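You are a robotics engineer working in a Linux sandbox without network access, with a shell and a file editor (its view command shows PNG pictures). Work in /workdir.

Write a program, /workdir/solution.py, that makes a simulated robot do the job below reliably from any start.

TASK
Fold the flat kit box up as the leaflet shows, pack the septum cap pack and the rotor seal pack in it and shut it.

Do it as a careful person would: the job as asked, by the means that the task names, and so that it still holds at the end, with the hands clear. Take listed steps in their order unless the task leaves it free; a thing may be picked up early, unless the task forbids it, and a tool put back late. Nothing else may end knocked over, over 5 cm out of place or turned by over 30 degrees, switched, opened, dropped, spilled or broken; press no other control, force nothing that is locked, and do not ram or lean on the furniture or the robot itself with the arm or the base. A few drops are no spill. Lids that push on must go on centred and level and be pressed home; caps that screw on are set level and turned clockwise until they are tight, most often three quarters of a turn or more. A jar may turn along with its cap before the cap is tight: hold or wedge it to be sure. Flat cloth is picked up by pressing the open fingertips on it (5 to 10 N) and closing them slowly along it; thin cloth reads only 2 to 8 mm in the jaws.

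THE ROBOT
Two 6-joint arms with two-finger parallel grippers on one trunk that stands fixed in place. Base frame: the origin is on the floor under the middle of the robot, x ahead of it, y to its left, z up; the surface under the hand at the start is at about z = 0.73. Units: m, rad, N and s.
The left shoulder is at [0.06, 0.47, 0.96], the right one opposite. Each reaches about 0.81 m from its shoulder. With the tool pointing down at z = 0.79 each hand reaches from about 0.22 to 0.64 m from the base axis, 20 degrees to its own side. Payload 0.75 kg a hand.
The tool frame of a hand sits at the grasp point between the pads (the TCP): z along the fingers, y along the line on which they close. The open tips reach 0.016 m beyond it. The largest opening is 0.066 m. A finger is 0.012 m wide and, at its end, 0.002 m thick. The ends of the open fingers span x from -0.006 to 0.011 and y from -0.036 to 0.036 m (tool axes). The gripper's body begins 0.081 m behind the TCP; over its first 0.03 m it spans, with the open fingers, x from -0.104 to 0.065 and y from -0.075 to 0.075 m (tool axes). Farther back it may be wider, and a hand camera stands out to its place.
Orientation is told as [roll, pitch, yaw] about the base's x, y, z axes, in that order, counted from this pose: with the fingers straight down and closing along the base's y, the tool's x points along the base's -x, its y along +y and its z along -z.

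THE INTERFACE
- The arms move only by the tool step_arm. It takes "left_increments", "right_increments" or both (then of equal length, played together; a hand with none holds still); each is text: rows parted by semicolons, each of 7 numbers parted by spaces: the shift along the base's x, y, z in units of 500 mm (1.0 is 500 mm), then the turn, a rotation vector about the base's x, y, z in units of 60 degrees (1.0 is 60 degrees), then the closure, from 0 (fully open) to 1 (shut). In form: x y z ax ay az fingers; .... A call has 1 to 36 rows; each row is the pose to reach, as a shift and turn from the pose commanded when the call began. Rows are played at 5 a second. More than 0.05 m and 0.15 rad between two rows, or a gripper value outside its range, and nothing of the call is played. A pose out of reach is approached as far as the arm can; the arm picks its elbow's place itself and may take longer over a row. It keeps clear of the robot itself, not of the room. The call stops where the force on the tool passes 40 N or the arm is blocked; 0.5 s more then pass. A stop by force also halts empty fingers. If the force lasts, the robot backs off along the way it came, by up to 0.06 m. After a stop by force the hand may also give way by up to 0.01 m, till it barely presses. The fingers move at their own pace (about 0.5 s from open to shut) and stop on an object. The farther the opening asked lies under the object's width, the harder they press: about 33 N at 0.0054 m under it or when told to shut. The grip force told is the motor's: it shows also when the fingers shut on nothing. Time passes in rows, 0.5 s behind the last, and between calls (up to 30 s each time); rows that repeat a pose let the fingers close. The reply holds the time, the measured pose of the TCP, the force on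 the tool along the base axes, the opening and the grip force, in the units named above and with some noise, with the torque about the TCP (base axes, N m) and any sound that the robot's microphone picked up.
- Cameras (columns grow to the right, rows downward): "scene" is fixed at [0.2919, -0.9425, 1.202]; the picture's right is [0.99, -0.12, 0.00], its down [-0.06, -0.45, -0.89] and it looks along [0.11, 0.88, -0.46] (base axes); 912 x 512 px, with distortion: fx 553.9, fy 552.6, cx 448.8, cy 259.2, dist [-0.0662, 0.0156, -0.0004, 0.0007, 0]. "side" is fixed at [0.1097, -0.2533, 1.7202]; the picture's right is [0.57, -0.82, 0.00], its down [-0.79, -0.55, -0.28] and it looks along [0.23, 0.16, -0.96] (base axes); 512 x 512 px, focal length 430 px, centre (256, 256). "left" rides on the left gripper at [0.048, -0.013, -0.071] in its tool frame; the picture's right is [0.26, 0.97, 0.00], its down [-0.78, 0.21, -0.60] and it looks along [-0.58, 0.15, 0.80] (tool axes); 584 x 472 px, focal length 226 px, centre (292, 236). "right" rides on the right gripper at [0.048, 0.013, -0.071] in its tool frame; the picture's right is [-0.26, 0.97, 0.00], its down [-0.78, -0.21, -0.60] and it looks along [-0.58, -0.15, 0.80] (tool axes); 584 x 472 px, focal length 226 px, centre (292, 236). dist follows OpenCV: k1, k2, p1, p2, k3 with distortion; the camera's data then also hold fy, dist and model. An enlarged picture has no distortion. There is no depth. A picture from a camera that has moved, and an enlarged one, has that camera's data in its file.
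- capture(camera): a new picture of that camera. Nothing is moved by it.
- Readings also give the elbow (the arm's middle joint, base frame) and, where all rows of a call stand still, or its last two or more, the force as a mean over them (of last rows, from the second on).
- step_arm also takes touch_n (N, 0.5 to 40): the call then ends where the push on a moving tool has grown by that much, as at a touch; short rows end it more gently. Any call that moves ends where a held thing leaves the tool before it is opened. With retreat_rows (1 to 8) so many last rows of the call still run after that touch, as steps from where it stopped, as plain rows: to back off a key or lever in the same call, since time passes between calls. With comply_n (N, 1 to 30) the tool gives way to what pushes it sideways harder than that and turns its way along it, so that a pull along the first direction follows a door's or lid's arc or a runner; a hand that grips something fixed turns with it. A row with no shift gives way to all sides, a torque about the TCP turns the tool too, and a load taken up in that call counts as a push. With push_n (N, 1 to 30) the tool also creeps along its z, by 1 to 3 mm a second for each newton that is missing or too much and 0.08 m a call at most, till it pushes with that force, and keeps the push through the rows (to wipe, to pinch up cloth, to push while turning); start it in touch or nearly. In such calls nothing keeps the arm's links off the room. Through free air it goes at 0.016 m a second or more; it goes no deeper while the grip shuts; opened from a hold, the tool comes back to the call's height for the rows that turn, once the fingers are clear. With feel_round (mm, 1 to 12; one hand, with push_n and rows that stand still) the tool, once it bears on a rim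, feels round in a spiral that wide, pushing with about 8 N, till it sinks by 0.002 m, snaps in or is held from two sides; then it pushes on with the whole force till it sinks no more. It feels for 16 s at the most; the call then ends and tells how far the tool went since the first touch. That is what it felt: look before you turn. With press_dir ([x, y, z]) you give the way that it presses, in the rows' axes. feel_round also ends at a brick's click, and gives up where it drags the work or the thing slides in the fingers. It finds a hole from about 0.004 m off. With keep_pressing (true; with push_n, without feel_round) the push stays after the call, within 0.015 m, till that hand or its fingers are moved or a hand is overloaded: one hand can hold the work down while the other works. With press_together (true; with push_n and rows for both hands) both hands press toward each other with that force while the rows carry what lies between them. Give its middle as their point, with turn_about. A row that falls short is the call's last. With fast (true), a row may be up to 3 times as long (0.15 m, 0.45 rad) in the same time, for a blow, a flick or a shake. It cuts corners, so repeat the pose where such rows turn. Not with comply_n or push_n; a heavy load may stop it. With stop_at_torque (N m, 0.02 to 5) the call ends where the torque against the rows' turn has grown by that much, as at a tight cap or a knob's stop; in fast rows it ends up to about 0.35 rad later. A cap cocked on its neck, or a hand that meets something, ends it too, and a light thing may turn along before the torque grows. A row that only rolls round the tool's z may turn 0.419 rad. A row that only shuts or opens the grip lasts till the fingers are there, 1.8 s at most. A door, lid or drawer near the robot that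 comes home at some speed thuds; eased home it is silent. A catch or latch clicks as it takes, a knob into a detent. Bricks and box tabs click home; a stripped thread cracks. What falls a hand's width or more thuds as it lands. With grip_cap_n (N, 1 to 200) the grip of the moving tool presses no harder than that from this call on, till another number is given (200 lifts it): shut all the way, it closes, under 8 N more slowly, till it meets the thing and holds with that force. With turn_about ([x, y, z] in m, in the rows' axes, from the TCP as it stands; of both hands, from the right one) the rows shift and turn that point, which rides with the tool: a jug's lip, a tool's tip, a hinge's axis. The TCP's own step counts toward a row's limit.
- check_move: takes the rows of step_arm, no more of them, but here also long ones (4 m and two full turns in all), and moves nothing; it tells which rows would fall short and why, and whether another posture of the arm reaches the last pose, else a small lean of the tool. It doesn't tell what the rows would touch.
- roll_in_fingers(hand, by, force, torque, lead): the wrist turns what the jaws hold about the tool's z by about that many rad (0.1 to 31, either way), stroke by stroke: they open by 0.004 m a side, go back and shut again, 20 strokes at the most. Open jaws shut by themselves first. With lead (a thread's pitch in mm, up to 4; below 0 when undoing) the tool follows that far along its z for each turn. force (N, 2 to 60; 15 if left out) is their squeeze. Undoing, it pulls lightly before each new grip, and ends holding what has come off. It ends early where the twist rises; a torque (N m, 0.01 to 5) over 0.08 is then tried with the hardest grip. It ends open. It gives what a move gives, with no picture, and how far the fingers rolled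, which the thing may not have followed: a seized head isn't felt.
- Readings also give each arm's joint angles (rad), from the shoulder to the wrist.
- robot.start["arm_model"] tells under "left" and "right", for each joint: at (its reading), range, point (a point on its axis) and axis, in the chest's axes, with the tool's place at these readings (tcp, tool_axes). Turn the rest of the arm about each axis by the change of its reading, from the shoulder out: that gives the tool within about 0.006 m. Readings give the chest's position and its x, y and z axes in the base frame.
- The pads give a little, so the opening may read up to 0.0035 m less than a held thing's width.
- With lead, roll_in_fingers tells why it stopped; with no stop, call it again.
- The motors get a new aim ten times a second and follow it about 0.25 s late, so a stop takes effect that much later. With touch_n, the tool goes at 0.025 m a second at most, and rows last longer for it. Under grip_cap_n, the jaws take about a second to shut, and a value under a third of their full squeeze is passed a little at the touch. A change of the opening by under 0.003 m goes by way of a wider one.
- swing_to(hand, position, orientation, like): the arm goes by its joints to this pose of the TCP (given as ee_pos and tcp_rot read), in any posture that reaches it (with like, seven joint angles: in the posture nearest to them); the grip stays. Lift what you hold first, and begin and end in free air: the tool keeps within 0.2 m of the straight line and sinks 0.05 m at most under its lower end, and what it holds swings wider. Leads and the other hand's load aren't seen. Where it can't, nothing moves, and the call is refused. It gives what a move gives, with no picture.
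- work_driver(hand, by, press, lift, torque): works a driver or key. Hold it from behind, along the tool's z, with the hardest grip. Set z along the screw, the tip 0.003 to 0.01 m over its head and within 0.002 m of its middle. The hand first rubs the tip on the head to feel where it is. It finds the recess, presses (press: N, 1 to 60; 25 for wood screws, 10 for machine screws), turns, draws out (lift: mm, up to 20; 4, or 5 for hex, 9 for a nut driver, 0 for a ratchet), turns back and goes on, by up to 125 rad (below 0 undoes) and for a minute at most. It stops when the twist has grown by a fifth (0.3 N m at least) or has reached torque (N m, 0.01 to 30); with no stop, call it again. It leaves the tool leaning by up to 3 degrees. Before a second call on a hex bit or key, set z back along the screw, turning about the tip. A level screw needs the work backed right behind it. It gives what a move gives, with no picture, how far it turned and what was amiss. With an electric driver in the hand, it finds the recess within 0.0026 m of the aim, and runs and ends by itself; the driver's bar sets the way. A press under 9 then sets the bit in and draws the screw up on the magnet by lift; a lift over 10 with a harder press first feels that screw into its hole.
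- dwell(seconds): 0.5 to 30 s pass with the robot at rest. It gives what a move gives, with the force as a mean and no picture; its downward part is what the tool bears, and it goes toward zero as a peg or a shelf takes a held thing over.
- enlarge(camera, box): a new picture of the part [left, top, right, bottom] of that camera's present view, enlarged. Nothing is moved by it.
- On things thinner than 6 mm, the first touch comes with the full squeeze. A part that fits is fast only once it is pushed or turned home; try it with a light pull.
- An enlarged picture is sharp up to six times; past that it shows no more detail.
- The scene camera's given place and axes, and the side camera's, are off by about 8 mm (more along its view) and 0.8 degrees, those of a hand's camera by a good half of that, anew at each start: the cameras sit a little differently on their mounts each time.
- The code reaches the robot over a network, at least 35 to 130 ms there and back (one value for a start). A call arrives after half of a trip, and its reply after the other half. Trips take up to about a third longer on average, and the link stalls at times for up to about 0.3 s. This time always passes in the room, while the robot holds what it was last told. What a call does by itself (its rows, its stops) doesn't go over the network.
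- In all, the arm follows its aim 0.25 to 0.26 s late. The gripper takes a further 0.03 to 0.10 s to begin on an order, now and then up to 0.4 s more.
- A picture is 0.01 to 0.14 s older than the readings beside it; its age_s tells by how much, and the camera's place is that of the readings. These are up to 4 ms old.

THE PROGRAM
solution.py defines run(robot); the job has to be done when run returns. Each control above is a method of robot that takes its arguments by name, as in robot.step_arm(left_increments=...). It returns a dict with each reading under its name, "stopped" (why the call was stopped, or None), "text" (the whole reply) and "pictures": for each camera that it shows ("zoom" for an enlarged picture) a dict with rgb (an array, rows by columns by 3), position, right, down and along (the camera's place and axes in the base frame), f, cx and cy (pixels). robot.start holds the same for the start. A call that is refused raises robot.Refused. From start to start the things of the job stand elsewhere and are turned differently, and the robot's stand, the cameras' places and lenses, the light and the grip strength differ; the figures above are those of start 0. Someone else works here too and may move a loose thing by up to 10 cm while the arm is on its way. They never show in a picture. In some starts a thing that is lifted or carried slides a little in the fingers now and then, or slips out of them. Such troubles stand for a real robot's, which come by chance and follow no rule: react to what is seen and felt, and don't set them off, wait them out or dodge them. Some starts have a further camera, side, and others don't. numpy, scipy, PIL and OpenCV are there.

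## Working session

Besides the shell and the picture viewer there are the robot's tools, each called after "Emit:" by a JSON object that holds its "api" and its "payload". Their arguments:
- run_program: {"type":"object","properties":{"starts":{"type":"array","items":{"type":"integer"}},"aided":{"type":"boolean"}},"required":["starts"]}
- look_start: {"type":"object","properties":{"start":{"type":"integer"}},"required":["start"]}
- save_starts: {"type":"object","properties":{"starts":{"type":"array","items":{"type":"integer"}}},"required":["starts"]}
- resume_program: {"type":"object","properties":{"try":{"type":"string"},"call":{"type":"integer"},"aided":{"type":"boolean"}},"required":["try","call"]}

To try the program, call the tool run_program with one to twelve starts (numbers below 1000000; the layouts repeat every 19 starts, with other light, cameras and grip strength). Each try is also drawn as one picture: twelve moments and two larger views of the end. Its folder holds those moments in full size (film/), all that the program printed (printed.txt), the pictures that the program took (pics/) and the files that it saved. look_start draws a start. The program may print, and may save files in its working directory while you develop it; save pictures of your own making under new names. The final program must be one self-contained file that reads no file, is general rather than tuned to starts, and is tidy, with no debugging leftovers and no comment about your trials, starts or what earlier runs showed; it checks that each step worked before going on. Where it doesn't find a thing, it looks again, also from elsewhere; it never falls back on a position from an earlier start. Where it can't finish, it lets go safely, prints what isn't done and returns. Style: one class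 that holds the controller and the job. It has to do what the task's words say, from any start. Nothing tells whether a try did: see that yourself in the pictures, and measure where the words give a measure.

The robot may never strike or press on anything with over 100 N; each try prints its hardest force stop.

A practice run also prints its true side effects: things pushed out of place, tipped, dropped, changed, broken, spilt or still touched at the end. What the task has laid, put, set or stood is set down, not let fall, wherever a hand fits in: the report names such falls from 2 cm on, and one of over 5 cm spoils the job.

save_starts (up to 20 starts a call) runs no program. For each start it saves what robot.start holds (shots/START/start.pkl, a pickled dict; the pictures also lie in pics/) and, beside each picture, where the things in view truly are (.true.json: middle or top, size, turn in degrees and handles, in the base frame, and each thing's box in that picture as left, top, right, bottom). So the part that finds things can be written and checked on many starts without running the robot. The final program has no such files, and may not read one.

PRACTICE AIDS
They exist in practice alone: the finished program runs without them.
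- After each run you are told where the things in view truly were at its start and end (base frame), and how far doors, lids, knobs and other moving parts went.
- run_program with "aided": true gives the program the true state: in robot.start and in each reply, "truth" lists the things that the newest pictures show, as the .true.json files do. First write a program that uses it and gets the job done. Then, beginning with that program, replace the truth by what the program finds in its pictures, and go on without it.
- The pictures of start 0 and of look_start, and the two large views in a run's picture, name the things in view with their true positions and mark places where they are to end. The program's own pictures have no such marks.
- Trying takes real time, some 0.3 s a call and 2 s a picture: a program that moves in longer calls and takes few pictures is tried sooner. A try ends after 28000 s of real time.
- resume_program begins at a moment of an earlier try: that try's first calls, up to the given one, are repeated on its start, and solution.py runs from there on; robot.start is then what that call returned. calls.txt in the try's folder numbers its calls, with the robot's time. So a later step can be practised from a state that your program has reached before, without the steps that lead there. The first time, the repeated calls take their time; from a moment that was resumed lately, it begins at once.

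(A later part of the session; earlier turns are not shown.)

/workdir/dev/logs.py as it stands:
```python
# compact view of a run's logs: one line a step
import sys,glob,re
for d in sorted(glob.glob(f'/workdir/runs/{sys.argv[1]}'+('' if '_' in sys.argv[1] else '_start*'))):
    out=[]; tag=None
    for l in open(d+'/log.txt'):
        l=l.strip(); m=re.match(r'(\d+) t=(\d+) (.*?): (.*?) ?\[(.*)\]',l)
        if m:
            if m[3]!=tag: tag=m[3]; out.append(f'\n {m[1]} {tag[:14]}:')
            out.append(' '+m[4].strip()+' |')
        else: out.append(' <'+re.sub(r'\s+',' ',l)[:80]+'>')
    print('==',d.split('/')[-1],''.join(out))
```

Emit:
{"api": "run_program", "payload": {"starts": [39,41,48,52,56], "aided": true}}

```text
start 39: the program ran to its end; ended at 1201 s after 578 calls; force stops 2, the hardest at 42 N; side effects: none; picture: runs/063_start39/film.png
truly, at the start (base frame, m): flat kit box middle [0.268, -0.072, 0.731], turned -156.0 degrees; septum cap pack middle [0.282, 0.207, 0.742], turned -74.0 degrees; flat kit box inside top [0.269, -0.073, 0.733], turned -156.0 degrees; rotor seal pack middle [0.413, 0.157, 0.741], turned -144.0 degrees; flat kit box back wall middle [0.307, -0.16, 0.731], turned to -0.0 degrees (shut 90.0, open 0.0); flat kit box left back ear middle [0.403, -0.117, 0.731], turned to 0.0 degrees (shut 90.0, open 0.0); flat kit box left side middle [0.365, -0.03, 0.731], turned to -0.0 degrees (shut 90.0, open 0.0); flat kit box lid middle [0.343, -0.243, 0.731], turned to 0.0 degrees (shut 90.0, open 0.0); flat kit box left lid wing middle [0.431, -0.207, 0.731], turned to 0.0 degrees (shut 90.0, open 0.0); flat kit box right back ear middle [0.21, -0.201, 0.731], turned to 0.0 degrees (shut 90.0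, open 0.0); flat kit box front wall middle [0.23, 0.016, 0.731], turned to -0.0 degrees (shut 90.0, open 0.0); flat kit box right side middle [0.172, -0.114, 0.731], turned to 0.0 degrees (shut 90.0, open 0.0); flat kit box left front ear middle [0.326, 0.06, 0.731], turned to -0.0 degrees (shut 90.0, open 0.0); flat kit box wall top middle [0.219, 0.041, 0.731], turned to -0.0 degrees (shut 90.0, open 0.0); flat kit box right lid wing middle [0.257, -0.283, 0.731], turned to 0.0 degrees (shut 90.0, open 0.0); leaflet middle [0.61, -0.239, 0.863], turned -103.0 degrees
truly, at the end (base frame, m): flat kit box middle [0.392, 0.049, 0.731], turned -180.0 degrees; septum cap pack middle [0.241, 0.281, 0.742], turned -75.0 degrees; flat kit box inside top [0.392, 0.048, 0.733], turned -180.0 degrees; rotor seal pack middle [0.472, 0.179, 0.741], turned 145.0 degrees; flat kit box lid flap middle [0.392, -0.107, 0.894], turned to 66.3 degrees (shut 90.0, open 0.0); flat kit box lid middle [0.392, -0.09, 0.82], turned to 27.4 degrees (shut 90.0, open 0.0); flat kit box right lid wing middle [0.315, -0.075, 0.83], turned to 89.8 degrees (shut 90.0, open 0.0); flat kit box wall top middle [0.392, 0.118, 0.78], turned to 89.3 degrees (shut 90.0, open 0.0); flat kit box front wall middle [0.392, 0.121, 0.756], turned to 89.4 degrees (shut 90.0, open 0.0); flat kit box inner wall middle [0.392, 0.114, 0.756], turned to 89.9 degrees (shut 90.0, open 0.0); flat kit box left lid wing middle [0.467, -0.075, 0.83], turned to 96.1 degrees (shut 90.0, open 0.0); flat kit box left front ear middle [0.444, 0.118, 0.756], turned to 89.6 degrees (shut 90.0, open 0.0); leaflet middle [0.61, -0.239, 0.863], turned -103.0 degrees; flat kit box right side middle [0.31, 0.049, 0.756], turned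 to 89.4 degrees (shut 90.0, open 0.0); flat kit box back wall middle [0.392, -0.042, 0.746], turned to 36.4 degrees (shut 90.0, open 0.0); flat kit box right back ear middle [0.337, -0.019, 0.756], turned to 90.4 degrees (shut 90.0, open 0.0)
truly, parts that move: flat kit box back wall turns from 90 (shut) to 0 (open) degrees: -0 at the start, -0.9 to 86.3 on the way, 36.4 at the end; flat kit box left back ear turns from 90 (shut) to 0 (open) degrees: 0 at the start, -78.9 to 171.3 on the way, 90.7 at the end; flat kit box left side turns from 90 (shut) to 0 (open) degrees: -0 at the start, -0 to 161.6 on the way, 89.7 at the end; flat kit box lid turns from 90 (shut) to 0 (open) degrees: 0 at the start, -0.2 to 60.7 on the way, 27.4 at the end; flat kit box left lid wing turns from 90 (shut) to 0 (open) degrees: 0 at the start, -0.2 to 172 on the way, 96.1 at the end; flat kit box right back ear turns from 90 (shut) to 0 (open) degrees: 0 at the start, -77.9 to 170.1 on the way, 90.4 at the end; flat kit box front wall turns from 90 (shut) to 0 (open) degrees: -0 at the start, -0.2 to 90.6 on the way, 89.4 at the end; flat kit box right side turns from 90 (shut) to 0 (open) degrees: 0 at the start, 0 to 160.8 on the way, 89.4 at the end
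Interrupted: stopped in row 2 (right hand): the force on the tool passed its limit at 41 N (the readings are from after the stop); the commanded pose is now the measured one
Interrupted: stopped in row 2 (right hand): the force on the tool passed its limit at 42 N (the readings are from after the stop); the commanded pose is now the measured one
Interrupted: out of reach
Interrupted: out of reach
Interrupted: out of reach
Interrupted: out of reach
Interrupted: out of reach
Interrupted: out of reach
Interrupted: out of reach
Interrupted: out of reach
Interrupted: out of reach
Interrupted: out of reach
Not done: pack the septum cap pack; pack the rotor seal pack; shut the lid

start 41: the program ran to its end; ended at 1470 s after 796 calls; force stops 1, the hardest at 40 N; side effects: none; picture: runs/063_start41/film.png
truly, at the start (base frame, m): flat kit box middle [0.435, -0.11, 0.731], turned -158.0 degrees; septum cap pack middle [0.421, 0.172, 0.742], turned -133.0 degrees; flat kit box inside top [0.436, -0.111, 0.733], turned -158.0 degrees; rotor seal pack middle [0.609, 0.12, 0.741], turned -55.0 degrees; flat kit box right side middle [0.338, -0.15, 0.731], turned to -0.0 degrees (shut 90.0, open 0.0); flat kit box right front ear middle [0.301, -0.059, 0.731], turned to -0.0 degrees (shut 90.0, open 0.0); flat kit box front wall middle [0.399, -0.021, 0.731], turned to -0.0 degrees (shut 90.0, open 0.0); flat kit box right back ear middle [0.374, -0.238, 0.731], turned to 0.0 degrees (shut 90.0, open 0.0); flat kit box wall top middle [0.389, 0.004, 0.731], turned to -0.0 degrees (shut 90.0, open 0.0); flat kit box inner wall middle [0.379, 0.029, 0.731], turned to 0.0 degrees (shut 90.0, open 0.0); flat kit box back wall middle [0.472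, -0.199, 0.731], turned to -0.0 degrees (shut 90.0, open 0.0); flat kit box left side middle [0.533, -0.07, 0.731], turned to -0.0 degrees (shut 90.0, open 0.0); flat kit box right lid wing middle [0.419, -0.321, 0.731], turned to 0.0 degrees (shut 90.0, open 0.0); flat kit box left front ear middle [0.497, 0.02, 0.731], turned to -0.0 degrees (shut 90.0, open 0.0); flat kit box lid middle [0.506, -0.282, 0.731], turned to -0.0 degrees (shut 90.0, open 0.0); flat kit box left back ear middle [0.569, -0.158, 0.731], turned to 0.0 degrees (shut 90.0, open 0.0)
truly, at the end (base frame, m): flat kit box middle [0.386, 0.033, 0.731], turned 180.0 degrees; septum cap pack middle [0.492, 0.246, 0.742], turned -96.0 degrees; flat kit box inside top [0.386, 0.031, 0.733], turned 180.0 degrees; rotor seal pack middle [0.609, 0.12, 0.741], turned -55.0 degrees; flat kit box lid flap middle [0.385, -0.124, 0.896], turned to 61.8 degrees (shut 90.0, open 0.0); flat kit box lid middle [0.385, -0.106, 0.82], turned to 26.2 degrees (shut 90.0, open 0.0); flat kit box right lid wing middle [0.308, -0.091, 0.831], turned to 89.7 degrees (shut 90.0, open 0.0); flat kit box wall top middle [0.386, 0.101, 0.78], turned to 87.7 degrees (shut 90.0, open 0.0); flat kit box left lid wing middle [0.461, -0.092, 0.831], turned to 94.9 degrees (shut 90.0, open 0.0); flat kit box right front ear middle [0.333, 0.101, 0.756], turned to 89.6 degrees (shut 90.0, open 0.0); flat kit box front wall middle [0.386, 0.105, 0.756], turned to 89.4 degrees (shut 90.0, open 0.0); flat kit box inner wall middle [0.386, 0.098, 0.756], turned to 91.5 degrees (shut 90.0, open 0.0); flat kit box left front ear middle [0.438, 0.101, 0.756], turned to 89.6 degrees (shut 90.0, open 0.0); flat kit box back wall middle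 [0.386, -0.058, 0.746], turned to 37.5 degrees (shut 90.0, open 0.0); flat kit box right side middle [0.304, 0.033, 0.756], turned to 89.2 degrees (shut 90.0, open 0.0); flat kit box right back ear middle [0.331, -0.035, 0.756], turned to 89.7 degrees (shut 90.0, open 0.0)
truly, parts that move: flat kit box right side turns from 90 (shut) to 0 (open) degrees: -0 at the start, -0 to 161.1 on the way, 89.2 at the end; flat kit box right front ear turns from 90 (shut) to 0 (open) degrees: -0 at the start, -78.7 to 170.6 on the way, 89.6 at the end; flat kit box front wall turns from 90 (shut) to 0 (open) degrees: -0 at the start, -0.3 to 90.7 on the way, 89.4 at the end; flat kit box right back ear turns from 90 (shut) to 0 (open) degrees: 0 at the start, -78.6 to 169 on the way, 89.7 at the end; flat kit box wall top turns from 90 (shut) to 0 (open) degrees: -0 at the start, -0.3 to 89.1 on the way, 87.7 at the end; flat kit box inner wall turns from 90 (shut) to 0 (open) degrees: 0 at the start, 0 to 126.7 on the way, 91.5 at the end; flat kit box back wall turns from 90 (shut) to 0 (open) degrees: -0 at the start, -0.8 to 88.6 on the way, 37.5 at the end; flat kit box left side turns from 90 (shut) to 0 (open) degrees: -0 at the start, -0 to 161.3 on the way, 90 at the end
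Interrupted: stopped in row 13 (right hand): the force on the tool passed its limit at 40 N (the readings are from after the stop); the commanded pose is now the measured one
Interrupted: out of reach
Interrupted: out of reach
Interrupted: out of reach
Interrupted: out of reach
Interrupted: out of reach
Interrupted: out of reach
Interrupted: out of reach
Interrupted: out of reach
Interrupted: out of reach
Interrupted: out of reach
Not done: pack the septum cap pack; pack the rotor seal pack; shut the lid

start 48: the program ran to its end; ended at 1739 s after 764 calls; force stops 2, the hardest at 51 N; side effects: none; picture: runs/063_start48/film.png
truly, at the start (base frame, m): flat kit box middle [0.459, -0.098, 0.731], turned -159.0 degrees; septum cap pack middle [0.424, 0.173, 0.742], turned -160.0 degrees; flat kit box inside top [0.46, -0.1, 0.733], turned -159.0 degrees; rotor seal pack middle [0.634, 0.172, 0.741], turned -68.0 degrees; flat kit box right side middle [0.361, -0.136, 0.731], turned to -0.0 degrees (shut 90.0, open 0.0); flat kit box right front ear middle [0.326, -0.045, 0.731], turned to -0.0 degrees (shut 90.0, open 0.0); flat kit box right back ear middle [0.395, -0.225, 0.731], turned to 0.0 degrees (shut 90.0, open 0.0); flat kit box front wall middle [0.425, -0.009, 0.731], turned to -0.0 degrees (shut 90.0, open 0.0); flat kit box wall top middle [0.415, 0.016, 0.731], turned to -0.0 degrees (shut 90.0, open 0.0); flat kit box back wall middle [0.494, -0.188, 0.731], turned to -0.0 degrees (shut 90.0, open 0.0); flat kit box inner wall middle [0.405, 0.042, 0.731], turned to 0.0 degrees (shut 90.0, open 0.0); flat kit box right lid wing middle [0.439, -0.309, 0.731], turned to 0.0 degrees (shut 90.0, open 0.0); flat kit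 box lid middle [0.526, -0.272, 0.731], turned to -0.0 degrees (shut 90.0, open 0.0); flat kit box left side middle [0.558, -0.06, 0.731], turned to -0.0 degrees (shut 90.0, open 0.0); flat kit box left front ear middle [0.523, 0.03, 0.731], turned to -0.0 degrees (shut 90.0, open 0.0); flat kit box left back ear middle [0.592, -0.149, 0.731], turned to 0.0 degrees (shut 90.0, open 0.0)
truly, at the end (base frame, m): flat kit box middle [0.384, 0.014, 0.731], turned 180.0 degrees; septum cap pack middle [0.42, 0.025, 0.745], turned -92.0 degrees; flat kit box inside top [0.384, 0.012, 0.733], turned 180.0 degrees; rotor seal pack middle [0.355, 0.026, 0.744], turned -91.0 degrees; flat kit box lid flap middle [0.384, -0.047, 0.911], turned to 37.2 degrees (shut 90.0, open 0.0); flat kit box lid middle [0.384, -0.075, 0.833], turned to 52.0 degrees (shut 90.0, open 0.0); flat kit box right lid wing middle [0.307, -0.056, 0.833], turned to 90.4 degrees (shut 90.0, open 0.0); flat kit box wall top middle [0.385, 0.083, 0.78], turned to 86.7 degrees (shut 90.0, open 0.0); flat kit box right front ear middle [0.332, 0.083, 0.756], turned to 89.6 degrees (shut 90.0, open 0.0); flat kit box front wall middle [0.385, 0.086, 0.756], turned to 89.4 degrees (shut 90.0, open 0.0); flat kit box inner wall middle [0.385, 0.079, 0.756], turned to 92.4 degrees (shut 90.0, open 0.0); flat kit box left lid wing middle [0.46, -0.057, 0.833], turned to 93.0 degrees (shut 90.0, open 0.0); flat kit box left front ear middle [0.437, 0.082, 0.755], turned to 89.6 degrees (shut 90.0, open 0.0); flat kit box back wall middle [0.384, -0.073, 0.75], turned to 49.7 degrees (shut 90.0, open 0.0); flat kit box right back ear middle [0.329, -0.054, 0.756], turned to 88.2 degrees (shut 90.0, open 0.0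); flat kit box left back ear middle [0.438, -0.055, 0.755], turned to 89.2 degrees (shut 90.0, open 0.0)
truly, parts that move: flat kit box right side turns from 90 (shut) to 0 (open) degrees: -0 at the start, -0 to 160.9 on the way, 89.1 at the end; flat kit box right front ear turns from 90 (shut) to 0 (open) degrees: -0 at the start, -77.7 to 171.2 on the way, 89.6 at the end; flat kit box right back ear turns from 90 (shut) to 0 (open) degrees: 0 at the start, -77.6 to 161.7 on the way, 88.2 at the end; flat kit box front wall turns from 90 (shut) to 0 (open) degrees: -0 at the start, -0.3 to 90.7 on the way, 89.4 at the end; flat kit box wall top turns from 90 (shut) to 0 (open) degrees: -0 at the start, -0.2 to 90.6 on the way, 86.7 at the end; flat kit box back wall turns from 90 (shut) to 0 (open) degrees: -0 at the start, -1 to 90.6 on the way, 49.7 at the end; flat kit box inner wall turns from 90 (shut) to 0 (open) degrees: 0 at the start, 0 to 131.3 on the way, 92.4 at the end; flat kit box right lid wing turns from 90 (shut) to 0 (open) degrees: 0 at the start, 0 to 171.4 on the way, 90.4 at the end
Interrupted: stopped in row 14 (right hand): the force on the tool passed its limit at 40 N (the readings are from after the stop); the commanded pose is now the measured one
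Interrupted: stopped in row 3 (left hand): the force on the tool passed its limit at 51 N (the readings are from after the stop); the commanded pose is now the measured one
Not done: shut the lid

start 52: the program ran to its end; ended at 1146 s after 520 calls; force stops 0; side effects: none; picture: runs/063_start52/film.png
truly, at the start (base frame, m): flat kit box middle [0.41, -0.068, 0.731], turned -149.0 degrees; septum cap pack middle [0.336, 0.181, 0.742], turned -97.0 degrees; flat kit box inside top [0.411, -0.069, 0.733], turned -149.0 degrees; rotor seal pack middle [0.566, 0.088, 0.741], turned 160.0 degrees; flat kit box right side middle [0.32, -0.122, 0.731], turned to -0.0 degrees (shut 90.0, open 0.0); flat kit box right front ear middle [0.27, -0.039, 0.731], turned to -0.0 degrees (shut 90.0, open 0.0); flat kit box inner wall middle [0.333, 0.061, 0.731], turned to 0.0 degrees (shut 90.0, open 0.0); flat kit box wall top middle [0.347, 0.038, 0.731], turned to -0.0 degrees (shut 90.0, open 0.0); flat kit box right back ear middle [0.37, -0.204, 0.731], turned to 0.0 degrees (shut 90.0, open 0.0); flat kit box front wall middle [0.361, 0.014, 0.731], turned to -0.0 degrees (shut 90.0, open 0.0); flat kit box left front ear middle [0.45, 0.071, 0.731], turned to -0.0 degrees (shut 90.0, open 0.0); flat kit box back wall middle [0.46, -0.149, 0.731], turned to -0.0 degrees (shut 90.0, open 0.0); flat kit box right lid wing middle [0.427, -0.279, 0.731], turned to 0.0 degrees (shut 90.0, open 0.0); flat kit box left side middle [0.501, -0.013, 0.731], turned to -0.0 degrees (shut 90.0, open 0.0); flat kit box lid middle [0.507, -0.227, 0.731], turned to -0.0 degrees (shut 90.0, open 0.0); flat kit box left back ear middle [0.55, -0.094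, 0.731], turned to 0.0 degrees (shut 90.0, open 0.0)
truly, at the end (base frame, m): flat kit box middle [0.399, 0.042, 0.731], turned 177.0 degrees; septum cap pack middle [0.432, 0.041, 0.745], turned 88.0 degrees; flat kit box inside top [0.399, 0.041, 0.733], turned 177.0 degrees; rotor seal pack middle [0.366, 0.049, 0.744], turned 87.0 degrees; flat kit box wall top middle [0.403, 0.111, 0.78], turned to 90.0 degrees (shut 90.0, open 0.0); flat kit box right front ear middle [0.35, 0.113, 0.756], turned to 89.6 degrees (shut 90.0, open 0.0); flat kit box front wall middle [0.403, 0.114, 0.756], turned to 89.4 degrees (shut 90.0, open 0.0); flat kit box inner wall middle [0.403, 0.107, 0.756], turned to 89.7 degrees (shut 90.0, open 0.0); flat kit box lid flap middle [0.402, 0.103, 0.759], turned to 86.1 degrees (shut 90.0, open 0.0); flat kit box left front ear middle [0.455, 0.108, 0.756], turned to 89.6 degrees (shut 90.0, open 0.0); flat kit box right side middle [0.317, 0.047, 0.756], turned to 89.3 degrees (shut 90.0, open 0.0); flat kit box right lid wing middle [0.322, 0.042, 0.761], turned to 89.8 degrees (shut 90.0, open 0.0); flat kit box lid middle [0.399, 0.035, 0.779], turned to 93.1 degrees (shut 90.0, open 0.0); flat kit box right back ear middle [0.341, -0.023, 0.756], turned to 89.4 degrees (shut 90.0, open 0.0); flat kit box back wall middle [0.395, -0.03, 0.756], turned to 87.4 degrees (shut 90.0, open 0.0); flat kit box left back ear middle [0.45, -0.029, 0.756], turned to 89.4 degrees (shut 90.0, open 0.0)
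truly, parts that move: flat kit box right side turns from 90 (shut) to 0 (open) degrees: -0 at the start, -0 to 159.7 on the way, 89.3 at the end; flat kit box right front ear turns from 90 (shut) to 0 (open) degrees: -0 at the start, -74.6 to 170.1 on the way, 89.6 at the end; flat kit box inner wall turns from 90 (shut) to 0 (open) degrees: 0 at the start, 0 to 130.4 on the way, 89.7 at the end; flat kit box wall top turns from 90 (shut) to 0 (open) degrees: -0 at the start, -1.6 to 91.2 on the way, 90 at the end; flat kit box right back ear turns from 90 (shut) to 0 (open) degrees: 0 at the start, -74.5 to 171.2 on the way, 89.4 at the end; flat kit box front wall turns from 90 (shut) to 0 (open) degrees: -0 at the start, -0.3 to 90.6 on the way, 89.4 at the end; flat kit box left front ear turns from 90 (shut) to 0 (open) degrees: -0 at the start, -78.9 to 171.7 on the way, 89.6 at the end; flat kit box back wall turns from 90 (shut) to 0 (open) degrees: -0 at the start, -0.9 to 90.6 on the way, 87.4 at the end
Interrupted: out of reach
The box is folded, packed and shut.

start 56: the program ran to its end; ended at 1678 s after 737 calls; force stops 2, the hardest at 40 N; side effects: none; picture: runs/063_start56/film.png
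truly, at the start (base frame, m): flat kit box middle [0.43, -0.132, 0.731], turned -155.0 degrees; septum cap pack middle [0.432, 0.195, 0.742], turned -142.0 degrees; flat kit box inside top [0.43, -0.133, 0.733], turned -155.0 degrees; rotor seal pack middle [0.567, 0.091, 0.741], turned -169.0 degrees; flat kit box right front ear middle [0.293, -0.088, 0.731], turned to -0.0 degrees (shut 90.0, open 0.0); flat kit box right side middle [0.334, -0.176, 0.731], turned to -0.0 degrees (shut 90.0, open 0.0); flat kit box front wall middle [0.389, -0.045, 0.731], turned to -0.0 degrees (shut 90.0, open 0.0); flat kit box wall top middle [0.378, -0.02, 0.731], turned to -0.0 degrees (shut 90.0, open 0.0); flat kit box inner wall middle [0.367, 0.005, 0.731], turned to 0.0 degrees (shut 90.0, open 0.0); flat kit box right back ear middle [0.374, -0.262, 0.731], turned to 0.0 degrees (shut 90.0, open 0.0); flat kit box back wall middle [0.47, -0.219, 0.731], turned to -0.0 degrees (shut 90.0, open 0.0); flat kit box left front ear middle [0.485, 0.001, 0.731], turned to -0.0 degrees (shut 90.0, open 0.0); flat kit box left side middle [0.526, -0.087, 0.731], turned to -0.0 degrees (shut 90.0, open 0.0); flat kit box left back ear middle [0.565, -0.174, 0.731], turned to 0.0 degrees (shut 90.0, open 0.0); flat kit box right lid wing middle [0.423, -0.343, 0.731], turned to 0.0 degrees (shut 90.0, open 0.0); flat kit box lid middle [0.508, -0.301, 0.731], turned to -0.0 degrees (shut 90.0, open 0.0)
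truly, at the end (base frame, m): flat kit box middle [0.386, 0.024, 0.731], turned -179.0 degrees; septum cap pack middle [0.425, 0.04, 0.745], turned -87.0 degrees; flat kit box inside top [0.386, 0.023, 0.733], turned -179.0 degrees; rotor seal pack middle [0.354, 0.035, 0.744], turned 91.0 degrees; flat kit box lid middle [0.387, -0.063, 0.833], turned to 53.2 degrees (shut 90.0, open 0.0); flat kit box lid flap middle [0.387, -0.033, 0.911], turned to 35.6 degrees (shut 90.0, open 0.0); flat kit box wall top middle [0.384, 0.093, 0.78], turned to 88.6 degrees (shut 90.0, open 0.0); flat kit box right lid wing middle [0.31, -0.046, 0.832], turned to 89.6 degrees (shut 90.0, open 0.0); flat kit box right front ear middle [0.332, 0.092, 0.756], turned to 89.6 degrees (shut 90.0, open 0.0); flat kit box front wall middle [0.384, 0.096, 0.756], turned to 89.4 degrees (shut 90.0, open 0.0); flat kit box inner wall middle [0.384, 0.089, 0.756], turned to 90.6 degrees (shut 90.0, open 0.0); flat kit box left front ear middle [0.437, 0.094, 0.756], turned to 89.6 degrees (shut 90.0, open 0.0); flat kit box left lid wing middle [0.463, -0.043, 0.832], turned to 92.4 degrees (shut 90.0, open 0.0); flat kit box back wall middle [0.387, -0.063, 0.75], turned to 50.0 degrees (shut 90.0, open 0.0); flat kit box right back ear middle [0.332, -0.046, 0.756], turned to 87.4 degrees (shut 90.0, open 0.0); flat kit box left back ear middle [0.442, -0.043, 0.756], turned to 89.1 degrees (shut 90.0, open 0.0)
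truly, parts that move: flat kit box right front ear turns from 90 (shut) to 0 (open) degrees: -0 at the start, -77.7 to 165.4 on the way, 89.6 at the end; flat kit box right side turns from 90 (shut) to 0 (open) degrees: -0 at the start, -0 to 160.6 on the way, 89.4 at the end; flat kit box front wall turns from 90 (shut) to 0 (open) degrees: -0 at the start, -0.2 to 91.1 on the way, 89.4 at the end; flat kit box wall top turns from 90 (shut) to 0 (open) degrees: -0 at the start, -0.1 to 91.8 on the way, 88.6 at the end; flat kit box inner wall turns from 90 (shut) to 0 (open) degrees: 0 at the start, 0 to 124.5 on the way, 90.6 at the end; flat kit box right back ear turns from 90 (shut) to 0 (open) degrees: 0 at the start, -77.7 to 169.8 on the way, 87.4 at the end; flat kit box back wall turns from 90 (shut) to 0 (open) degrees: -0 at the start, -0.9 to 90.6 on the way, 50 at the end; flat kit box left front ear turns from 90 (shut) to 0 (open) degrees: -0 at the start, -78.9 to 172 on the way, 89.6 at the end
Interrupted: stopped in row 11 (left hand): the force on the tool passed its limit at 40 N (the readings are from after the stop); the commanded pose is now the measured one
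Interrupted: stopped in row 6 (left hand): the force on the tool passed its limit at 40 N (the readings are from after the stop); the commanded pose is now the measured one
Not done: shut the lid
```

```bash
cd /workdir && python dev/logs.py 063 | cut -c1-600
```

```text
== 063_start39 
 44 survey: q77 | <PACK sep [282 208 -74] v3> <PACK rot [411 157 35] v3> <PACK sep [281 208 -74]> <PACK sep [241 280 -75] v2> <PACK rot [411 157 36]> <PACK rot [471 180 -35]> q86 |
 89 far side up: q86 | fs=4 q87 | q86 | fs=10 q88 | q77 | fs=85 ffe=-37 fbe=-37 q75 | fs=93 ffe=-41 fbe=-42 q76 |
 160 near side up: q82 | <FAIL 166 row 2 (right hand): 41 N (the rea fold_side/crease> ns=17 q78 | ns=85 nfe=-37 nbe=-38 q76 | ns=91 q76 |
 207 far back ear i: q76 | fbe=93 q71 |
 230 near back ear : nbe=93 q69 |
 242 far front ear : fs=86 ffe=91 ns=87 q70 |
 253 near front ear: nfe=90 q72 |
 266 front: in=8 q66 | in=35 q57 | front=45 in=29 q57 | <TEXT 300 heard: click, click> front=89 top=92 in=89 fs=90 q69 |
 320 far wing up: q72 | fw=7 q72 | fw=98 q66 | <FAIL 347 row 2 (right hand): 42 N (the rea fold_on_lid/crease>
 359 flap up: flap=16 q70 | flap=63 q67 |
 382 near wing up: q70 | nw=17 q70 | nw=97 q59 |
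 416 raise the back: lid=24 q68 | back=37 nw=93 q58 | <PACK sep [240 280 -76]> <FAIL 432 out of reach carry/draw_nearer/leaning>
 444 pack the septu: q62 | <PACK sep [240 280 -76]> <FAIL 446 out of reach carry/draw_nearer/leaning> q62 | <PACK sep [242 280 -76]> <FAIL 460 out of reach carry/draw_nearer/leaning> q61 | <PACK sep [240 282 -75]> <FAIL 474 out of reach carry/draw_nearer/leaning> q62 | <PACK sep [241 281 -76]> <FAIL 488 out of reach carry/draw_nearer/leaning> q62 | <PACK sep [241 281 -75]> <FAIL 502 out of reach carry/draw_nearer/leaning> q61 | <PACK sep [240 281 -75]> <FAIL 516 out of reach carry/draw_nearer/leaning> q63 | <PACK sep [239 282 -75]> <FAIL 530 out of reach carry/draw_nearer/leaning> fbe=90 q62 |
== 063_start41 
 44 survey: q93 | <PACK sep [421 175 47] v3> <PACK rot [610 122 -55] v3> <PACK sep [422 174 47]> <PACK sep [474 178 -90]> q92 |
 79 far side up: q90 | fs=8 q89 | q89 | fs=85 ffe=-36 fbe=-38 q81 | fs=92 ffe=-41 fbe=-43 q79 |
 134 near side up: q86 | ns=18 q85 | q86 | ns=84 nfe=-37 nbe=-38 q79 | ns=90 nbe=-41 q80 |
 184 far back ear i: q78 | fs=88 fbe=92 q77 | <FAIL 203 row 13 (right hand): 40 N (the re fold_ear/flatten_ear>
 215 near back ear : nbe=63 q79 | nbe=93 q78 |
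 235 far front ear : ffe=90 ns=86 q70 |
 246 near front ear: nfe=90 q67 |
 259 front: in=7 q62 | in=32 q56 | front=45 in=28 q56 | <TEXT 293 heard: click, click> front=89 top=91 in=90 ffe=94 q70 |
 314 far wing up: ffe=90 ns=90 q79 | fw=16 q80 | fw=97 q67 |
 345 flap up: flap=17 q66 | flap=62 (ERR y-3) q57 |
 367 near wing up: q74 | nw=17 q69 | nw=91 q64 |
 401 raise the back: lid=21 q68 | fbe=88 q67 v8 | q70 | back=39 lid=25 ffe=86 nfe=85 nbe=89 q60 | <PACK sep [494 250 -94] v13> <FAIL 470 out of reach locate/rows/solve>
 482 pack the septu: ffe=90 nfe=90 q61 | <PACK sep [495 249 -95] v13> <FAIL 504 out of reach locate/rows/solve> q65 | <PACK sep [495 249 -94] v13> <FAIL 538 out of reach locate/rows/solve> q68 | <PACK sep [495 249 -95] v13> <FAIL 572 out of reach locate/rows/solve> q67 | <PACK sep [495 249 -94] v13> <FAIL 606 out of reach locate/rows/solve> q67 | <PACK sep [495 249 -94] v13> <FAIL 640 out of reach locate/rows/solve> q66 | <PACK sep [494 250 -94] v13> <FAIL 674 out of reach locate/rows/solve> q66 | <PACK sep [494 249 -95] v13> <FAIL 708 out of reach locate/rows/solve> q66 | <PACK sep [496 249 -
== 063_start48 
 44 survey: q91 | <PACK sep [421 178 20] v3> <PACK rot [631 177 -68] v3> <PACK sep [422 177 21]> <PACK sep [472 181 -90]> q91 |
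 79 far side up: q90 | fs=14 q90 | q90 | fs=84 ffe=-35 fbe=-37 q83 | q84 | fs=92 ffe=-40 fbe=-43 q83 |
 143 near side up: q86 | ns=18 q84 | ns=84 nfe=-36 nbe=-37 q77 | ns=90 q75 |
 183 far back ear i: q75 | fs=87 fbe=92 q74 | <FAIL 202 row 14 (right hand): 40 N (the re fold_ear/flatten_ear>
 214 near back ear : nbe=64 q79 | <TEXT 218 stopped in row 15 (right hand): the held thing left the tool; the comma> ns=86 nbe=90 q80 |
 235 far front ear : ffe=88 q71 |
 246 near front ear: nfe=92 q70 |
 259 front: in=7 q63 | in=32 q56 | q66 | front=42 top=4 q57 | <FAIL 316 row 3 (left hand): 51 N (the read fold_front/lock_front/press> front=21 fs=92 q63 | q67 | front=44 in=29 q56 | <TEXT 368 heard: click, click> front=89 top=93 in=88 ns=90 q67 |
 389 far wing up: q75 | fw=18 q75 | fw=96 q73 |
 420 flap up: flap=16 q73 | flap=65 q68 |
 443 near wing up: q73 | fbe=88 nw=16 q72 | nw=96 q67 |
 477 raise the back: lid=23 q71 | back=38 nw=91 q65 | <PACK sep [472 181 -91]> <PACK sep [429 51 -88] ERR[ 6. -1. 1.]>
 505 pack the septu: q66 | <PACK rot [631 177 -67]> <PACK rot [364 47 -90]>
 519 pack the rotor: q68 |
 538 shut the lid: back=49 lid=52 flap=23 ffe=84 fbe=79 fw=89 nfe=85 nbe=85 nw=106 (ERR flap-12 nw+15) q59 | ffe=90 nfe=90 (ERR flap-13 nw+15) q55 | (ERR flap-13 nw+14) q55 | in=93 back=42 flap=36 nw=91 q61 | back=50 fbe=83 q68 | q61 | back=44 q62 | back=50 q64 | q64 | back=43 q58 | back=50 q66 | q65 | back=43 q58 | back=50 q64 | <NOT DONE shut the lid>
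== 063_start52 
 44 survey: q89 | <PACK sep [341 178 -96] v3> <PACK rot [570 87 -20] v3> <PACK sep [341 180 -97]> <PACK sep [473 178 -90]> <PACK rot [571 86 -20]> <PACK rot [571 178 1]> q90 |
 92 far side up: q92 | <FAIL 93 out of reach fold_side/crease/leaning> q91 | q91 | q91 | q92 | fs=16 q90 | q91 | fs=85 ffe=-37 fbe=-38 q84 | fs=92 ffe=-41 fbe=-43 q83 |
 189 near side up: q86 | ns=18 q85 | ns=84 nfe=-35 nbe=-37 q80 | ns=90 q79 |
 228 far back ear i: q80 | fbe=96 q75 |
 251 near back ear : ns=86 nbe=97 q78 |
 263 far front ear : fs=88 ffe=91 q70 |
 274 near front ear: nfe=89 q70 |
 287 front: in=8 q64 | top=4 in=36 q57 | front=45 in=28 fbe=93 q57 | <TEXT 321 heard: click, click> front=90 top=91 in=90 nbe=93 q70 |
 343 far wing up: ns=90 q79 | q77 | fw=17 q79 | fw=96 q70 |
 384 flap up: flap=18 q75 | flap=66 q64 |
 407 near wing up: q75 | nw=17 q72 | nw=96 q64 |
 441 raise the back: lid=22 q67 | back=38 q60 | <PACK sep [473 178 -89]> <PACK sep [435 48 -92] ERR[ 6. -1. -1.]>
 469 pack the septu: nw=91 q66 | <PACK rot [571 177 0]> <PACK rot [366 56 -91]>
 483 pack the rotor: q67 |
 502 shut the lid: back=86 lid=85 (ERR flap-28) q69 | lid=92 (ERR flap-22) q76 | <ALL DONE>
== 063_start56 
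 44 survey: q89 | <PACK sep [435 192 38] v3> <PACK rot [568 88 11] v3> <PACK sep [435 192 38]> <PACK sep [474 182 -90]> <PACK rot [570 88 11]> <PACK rot [570 88 11]> <PACK rot [569 88 11]> <PACK rot [575 180 0]> q88 |
 96 far side up: q89 | q90 | fs=5 q90 | fs=84 ffe=-35 fbe=-36 q78 | q83 | fs=92 ffe=-40 fbe=-42 q79 |
 159 near side up: q86 | ns=18 q86 | ns=85 nfe=-36 nbe=-37 q76 | ns=92 nfe=-40 nbe=-41 q78 |
 199 far back ear i: q81 | fs=89 fbe=90 q79 | <TEXT 218 stopped in row 18 (right hand): the held thing left the tool; the comma>
 223 near back ear : ns=87 nbe=90 q80 |
 235 far front ear : ffe=94 q69 |
 246 near front ear: nfe=91 q66 | <FAIL 252 row 11 (left hand): 40 N (the rea fold_front/crease>
 267 front: in=7 q72 | in=29 q57 | front=43 top=4 q57 | <TEXT 303 heard: click, click> front=90 top=92 in=89 q70 |
 324 far wing up: ffe=90 q76 | q75 | fw=7 q77 | fw=96 q74 |
 364 flap up: flap=17 q75 | flap=63 q64 |
 387 near wing up: q71 | nw=17 q73 | q72 | nw=97 q62 |
 433 raise the back: lid=21 (ERR nw+7) q65 | back=37 lid=26 (ERR nw+6) q61 | <PACK sep [475 181 -90]> <PACK sep [423 44 -89] ERR[ 6. -2. 0.]>
 461 pack the septu: q64 | <PACK rot [575 180 0]> <PACK rot [357 40 -89]>
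 475 pack the rotor: flap=59 q64 | <FAIL 485 row 6 (left hand): 40 N (the read shut/press_lid>
 500 shut the lid: back=51 lid=45 nw=94 q61 | lid=50 nbe=86 q68 | back=43 lid=54 flap=26 fbe=84 nbe=79 nw=89 (ERR flap-32) q57 | back=50 fw=92 (ERR flap-9 nbe-8) q63 | (ERR flap-7 nbe-7) q62 | back=40 flap=30 fbe=77 nbe=83 q60 | back=51 q59 | q61 | back=45 q57 | back=52 q62 | back=47 q62 | q62 | flap=34 q62 | q57 | q62 | <NOT DONE shut the lid>
```

```bash
cd /workdir && for s in 48 52 56; do echo == $s; awk '/pack the rotor/{f=1} f' runs/063_start$s/trace.txt | grep -v "overlook" | head -17 | cut -c1-210; done; echo; awk '/raise the back/{f=1} f' runs/063_start41/trace.txt | head -0; awk '/near wing up/{c++} c>=3' runs/063_start41/trace.txt | grep -v overlook | head -32 | cut -c1-170
```

```text
== 48
# 519 t=1101 pack the rotor seal pack:  q68 [395.  50.   0.] 1.2s
520 hold/travel l at[34 62 64] e[2 -1 3] dR[-0.1 -0. -0. ] F5 w29.8/30.0 g0 box[0 0] 
521 brace/hold l at[34 62 55] e[3 -1 0] dR[-0.1 -0.3 0.7] F20 w30.1/30.0 g1 box[0 0] 
522 sweep_lid/travel r at[-30 -185  51] e[-1 0 0] dR[-0.  0.2 0.4] F8 w29.7/30.0 g0 box[0 -1] 
523 shut/sweep_lid r at[-30 -19 94] e[0 -4 -2] dR[-0.2 0.6 0.2] F8 w29.7/30.0 g0 box[0 0] back=90 lid=48 nbe=90
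524 achieve/shut l at[20 111 105] e[-1 0 -2] dR[0.4 0.4 -0.2] F12 w29.6/30.0 g0 box[0 0] 
525 achieve/shut r at[-30 -11 82] e[0 -3 1] dR[0.1 0.5 -0.1] F13 w29.6/30.0 g0 box[0 2] lid=60
526 achieve/shut l at[20 56 81] e[5 2 1] dR[0. -0.4 0.3] F12 w29.7/30.0 g0 box[2 1] lid=62 flap=102
527 achieve/shut l at[20 65 61] e[5 4 1] dR[0. -0.3 0.8] F7 w29.6/30.0 g0 r at[-30 -5 64] e[3 -1 9] dR[0.6 0.2 -0.3] F21 w29.8/30.0 g0 box[3 3] lid=72 flap=94
528 achieve/shut l at[0 50 76] e[7 4 0] dR[0.3 -0.1 0.9] F11 w0.1/0.0 g24 box[6 -1] back=86 lid=83 flap=62
529 shut/press_lid l at[0 50 51] e[7 -1 3] dR[-0.2 -0.7 0.7] F20 w0.1/0.0 g24 box[6 -9] lid=91 flap=2
530 shut/press_lid r at[-30 -41 128] e[-5 -2 -4] dR[-0.2 0.9 0.6] F15 w30.0/30.0 g0 box[6 -9] 
531 shut/press_lid l at[0 60 75] e[-1 0 0] dR[-0.2 0.4 0.1] F12 w0.1/0.0 g24 box[6 -9] lid=82 flap=27
# 538 t=1155 shut the lid: back=49 lid=52 flap=23 ffe=84 fbe=79 fw=89 nfe=85 nbe=85 nw=106 (ERR flap-12 nw+15) q59 [400.  42.  -2.] 10.4s
539 hold/travel l at[34 62 64] e[1 -1 2] dR[-0.2 -0.5 -0.2] F5 w30.1/30.0 g0 box[0 -1] 
540 brace/hold l at[34 62 55] e[1 -1 0] dR[-0.1 -0.1 0.5] F22 w30.1/30.0 g0 box[0 -1] 
541 sweep_lid/travel r at[-30 -163  65] e[-4 -1 -1] dR[-0.1 0.3 0.2] F4 w29.9/30.0 g0 box[0 -1] 
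== 52
# 483 t=1048 pack the rotor seal pack:  q67 [398.  53.  -1.] 1.0s
484 hold/travel l at[34 62 64] e[4 -1 4] dR[-0.2 -0.9 -0.2] F4 w29.6/30.0 g0 box[0 -1] 
485 brace/hold l at[34 62 55] e[2 -1 1] dR[-0.2 -0.6 0.1] F23 w29.6/30.0 g0 box[0 -2] 
486 sweep_lid/travel r at[-30 -189  57] e[-2 0 0] dR[-0.1 -0.1 0.2] F8 w29.9/30.0 g0 box[0 -2] 
487 shut/sweep_lid r at[-30 -19 94] e[2 -3 -1] dR[-0.  0.5 -0.3] F11 w30.0/30.0 g0 box[1 -2] back=91 lid=49
488 achieve/shut l at[20 111 103] e[-5 1 -4] dR[0.2 0.7 0.1] F12 w29.6/30.0 g0 box[0 -1] 
489 achieve/shut r at[-30 -11 82] e[2 1 2] dR[0.3 0.1 -0.2] F12 w29.9/30.0 g0 box[1 4] lid=60
490 achieve/shut l at[20 56 81] e[2 4 -1] dR[0.1 0.2 0.6] F11 w29.8/30.0 g1 box[2 1] lid=63 flap=106
491 achieve/shut l at[20 65 61] e[-1 4 -3] dR[0.5 0.5 0.5] F3 w30.0/30.0 g0 r at[-30 -5 64] e[1 1 3] dR[0.4 -0. -0.1] F12 w29.8/30.0 g0 box[2 1] lid=76 flap=98
492 achieve/shut l at[0 50 76] e[5 9 -3] dR[0.1 0.7 1.3] F13 w0.0/0.0 g26 box[5 -2] back=86 lid=82 flap=92 nbe=89
493 shut/press_lid l at[0 50 51] e[1 0 1] dR[-0.2 0.1 0. ] F26 w0.0/0.0 g25 box[ 4 -12] lid=85 flap=94
494 shut/press_lid r at[-30 -41 128] e[-5 -1 -4] dR[-0.2 0.8 0.1] F14 w30.0/30.0 g0 box[ 4 -12] 
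495 shut/press_lid l at[0 60 75] e[-5 1 -2] dR[-0.1 1.  0.1] F12 w0.0/0.0 g26 box[ 4 -13] flap=92
# 502 t=1103 shut the lid: back=86 lid=85 (ERR flap-28) q69 [402.  42.  -3.] 2.3s
503 shut/travel l at[0 50 82] e[-1 0 -1] dR[-0.2 0.7 -0.2] F9 w0.0/0.0 g26 box[0 -2] 
504 shut/press_lid l at[0 50 51] e[2 0 1] dR[0.6 -0.7 0.4] F26 w0.0/0.0 g25 box[0 -2] lid=93 flap=86
505 shut/press_lid l at[0 60 75] e[-1 1 -1] dR[0.4 0.2 0.2] F13 w0.0/0.0 g26 box[0 -2] 
== 56
# 475 t=1017 pack the rotor seal pack: flap=59 q64 [386.  43.   0.] 1.0s
476 hold/travel l at[34 62 64] e[2 0 2] dR[0.5 -0.6 -0. ] F8 w30.0/30.0 g0 box[0 -1] 
477 brace/hold l at[34 62 55] e[2 -3 1] dR[-0.5 -0.4 0.4] F22 w30.3/30.0 g1 box[1 -1] 
478 sweep_lid/travel r at[-30 -188  54] e[-4 0 0] dR[-0.2 -0.1 -0.2] F8 w29.8/30.0 g0 box[1 -1] 
479 shut/sweep_lid r at[-30 -19 94] e[2 -1 0] dR[0.1 0.4 -0.3] F11 w29.8/30.0 g0 box[1 -1] back=90 lid=49 nbe=90
480 achieve/shut l at[20 111 108] e[-4 1 -2] dR[-0.2 0.7 -0.2] F11 w30.0/30.0 g0 box[1 0] 
481 achieve/shut r at[-30 -11 82] e[2 1 1] dR[-0.  0.4 -0.1] F11 w29.7/30.0 g0 box[1 2] lid=62
482 achieve/shut l at[20 56 81] e[4 4 -1] dR[-0.1 -0.1 0.4] F12 w30.0/30.0 g0 box[3 -1] back=87 lid=68 flap=95
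483 achieve/shut l at[20 65 61] e[4 4 0] dR[-0.4 -0.  1.1] F7 w29.9/30.0 g0 r at[-30 -5 64] e[6 3 11] dR[0.9 0.1 -0.4] F21 w29.5/30.0 g0 box[5 1] back=91 lid=72 flap=92
484 achieve/shut l at[0 50 76] e[10 10 2] dR[-0.2 -0.2 1.9] F23 w0.0/0.0 g23 box[12 1] back=87 lid=75 flap=87
485 shut/press_lid l at[20 57 69] e[0 0 0] dR[0. 0. 0.] F14 w0.0/0.0 g0 box[19 -4] in=87 back=86 lid=77 flap=89
#    FAIL 485 row 6 (left hand):  40 N (the read shut/press_lid
# 500 t=1080 shut the lid: back=51 lid=45 nw=94 q61 [408.  40.  -6.] 2.3s
501 hold/travel l at[34 62 64] e[-2 0 -2] dR[0.3 -0.1 -0.2] F7 w30.0/30.0 g0 box[0 0] 
502 brace/hold l at[34 62 55] e[0 -1 0] dR[-0.1 -0.1 0.1] F21 w30.0/30.0 g0 box[0 0] 
503 sweep_lid/travel r at[-30 -164  64] e[-2 -3 -5] dR[-0.8 0.2 0.4] F4 w29.9/30.0 g0 box[1 -1] 
504 shut/sweep_lid r at[-30 -19 94] e[1 1 4] dR[0.7 0.1 0.1] F3 w29.9/30.0 g0 box[1 -1] back=84 lid=56 nbe=89

# 388 t=821 near wing up: nw=91 q64 [392.  50.   1.] 0.9s
389 hold/travel l at[34 62 64] e[-4 4 -3] dR[0.4 -0.  0.6] F3 w30.1/30.0 g0 box[1 1] 
390 brace/hold l at[34 62 55] e[0 1 0] dR[0.1 0.1 0.6] F25 w29.6/30.0 g0 box[2 0] 
391 tip_lid_up/travel r at[-76 -212  33] e[1 -2 -1] dR[-0. -0.6 0.1] F9 w35.8/36.0 g0 box[2 0] 
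392 raise_back/tip_lid_up r at[-76 -212  27] e[3 1 3] dR[0.3 -0.3 -0.6] F15 w1.9/0.0 g33 box[4 1] nw=91
393 raise_back/tip_lid_up r at[-76 -133  98] e[2 3 6] dR[0.7 -0.4 0. ] F17 w2.2/0.0 g34 box[4 1] back=7 lid=58 nw=89
394 raise_back/tip_lid_up r at[-76 -188 128] e[1 0 5] dR[-0. -0.2 -0.5] F6 w35.9/36.0 g0 box[4 0] lid=24
# 401 t=857 raise the back wall: lid=21 q68 [394.  51.   1.] 3.5s
402 hold/travel l at[34 62 64] e[3 -2 4] dR[-0.1 -0.1 -0.1] F5 w30.1/30.0 g0 box[2 1] 
403 brace/hold l at[34 62 55] e[3 -2 -3] dR[-0.1 -0.6 0.6] F16 w30.1/30.0 g0 box[2 2] 
404 sweep_lid/travel r at[-30 -265  28] e[7 1 3] dR[0.1 -0.7 -0.4] F8 w30.0/30.0 g0 box[2 2] tilt1 
406 raise_back/sweep_lid r at[-30 -45 78] e[-1 -1 -1] dR[-0.2 0.3 0.4] F12 w30.0/30.0 g0 box[11 84] tilt20 back=4 lid=38
407 achieve/raise_back r at[-30 -125  68] e[-3 0 -4] dR[-0.3 0.7 0.6] F4 w30.0/30.0 g0 box[12 82] tilt6 back=2 lid=30
408 achieve/raise_back r at[-30 -215  68] e[-2 1 0] dR[0. 0.7 0.4] F13 w30.0/30.0 g0 box[11 83] back=-0 lid=24
# 422 t=924 raise the back wall: fbe=88 q67 v8 [404. 134.  -6.] 13.2s
423 lead_box/stand_aside r at[ 9 -295 116] e[-3 -5 -5] dR[-1.  0.8 -0.2] F9 w66.1/66.0 g0 box[1 0] 
424 lead_box/travel l at[82 15 34] e[-5 0 -2] dR[-0.4 0.6 -0.5] F5 w44.0/44.0 g0 box[1 0] 
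425 bring_box/lead_box l at[82 15 28] e[-3 2 -4] dR[0.5 0.5 0.1] F13 w1.7/0.0 g34 box[-1 -2] 
426 bring_box/lead_box l at[69 -71 31] e[2 0 1] dR[0.5 0.1 -0.1] F15 w1.7/0.0 g33 box[-8 -98] 
427 lead_box/insist l at[69 -71 31] e[1 -1 -3] dR[0.2 -0.2 0.2] F12 w1.7/0.0 g33 box[-8 -99] 
428 lead_box/insist l at[69 -71 31] e[-1 -1 -4] dR[0.1 0.1 0.2] F9 w1.7/0.0 g33 box[-9 -98] 
429 bring_box/lead_box l at[69 -71 28] e[0 -2 -1] dR[-0.4 -0.  0.1] F2 w1.7/0.0 g33 box[ -9 -100] tilt1 
430 bring_box/lead_box l at[69 -71 88] e[0 -1 0] dR[-0.3 -0.1 0.3] F7 w29.5/30.0 g0 box[ -9 -100] lid=22
# 434 t=941 raise the back wall:  q70 [384.  37.   0.] 2.1s
435 hold/travel l at[34 62 64] e[1 2 1] dR[0.1 -0.5 0.7] F4 w29.9/30.0 g0 box[1 -1] 
436 brace/hold l at[34 62 55] e[-1 1 0] dR[-0.  0.1 0.3] F23 w29.9/30.0 g0 box[1 -1] 
437 sweep_lid/travel r at[-30 -266  24] e[2 0 -1] dR[0. 0.1 0.2] F9 w29.4/30.0 g0 box[1 -1] 
439 raise_back/sweep_lid r at[-30 -45 78] e[0 -4 -1] dR[-0.2 0.7 -0.2] F13 w29.4/30.0 g0 box[2 -1] tilt1 back=89 lid=45
440 achieve/raise_back r at[-30 -125  68] e[-5 -1 -1] dR[0.1 0.6 0.2] F4 w29.4/30.0 g0 box[2 -1] back=42 lid=28
441 achieve/raise_back r at[-30 -215  68] e[-5 -1 -2] dR[0.2 0.5 0.1] F12 w29.4/30.0 g0 box[2 -1] lid=26
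# 448 t=984 raise the back wall: back=39 lid=25 ffe=86 nfe=85 nbe=89 q60 [386.  37.  -0.] 12.1s
449 pack/locate l at[94 219 102] e[-1 1 -1] dR[0.2 0.3 0.2] F11 w65.9/66.0 g0 box[1 -1] 
```

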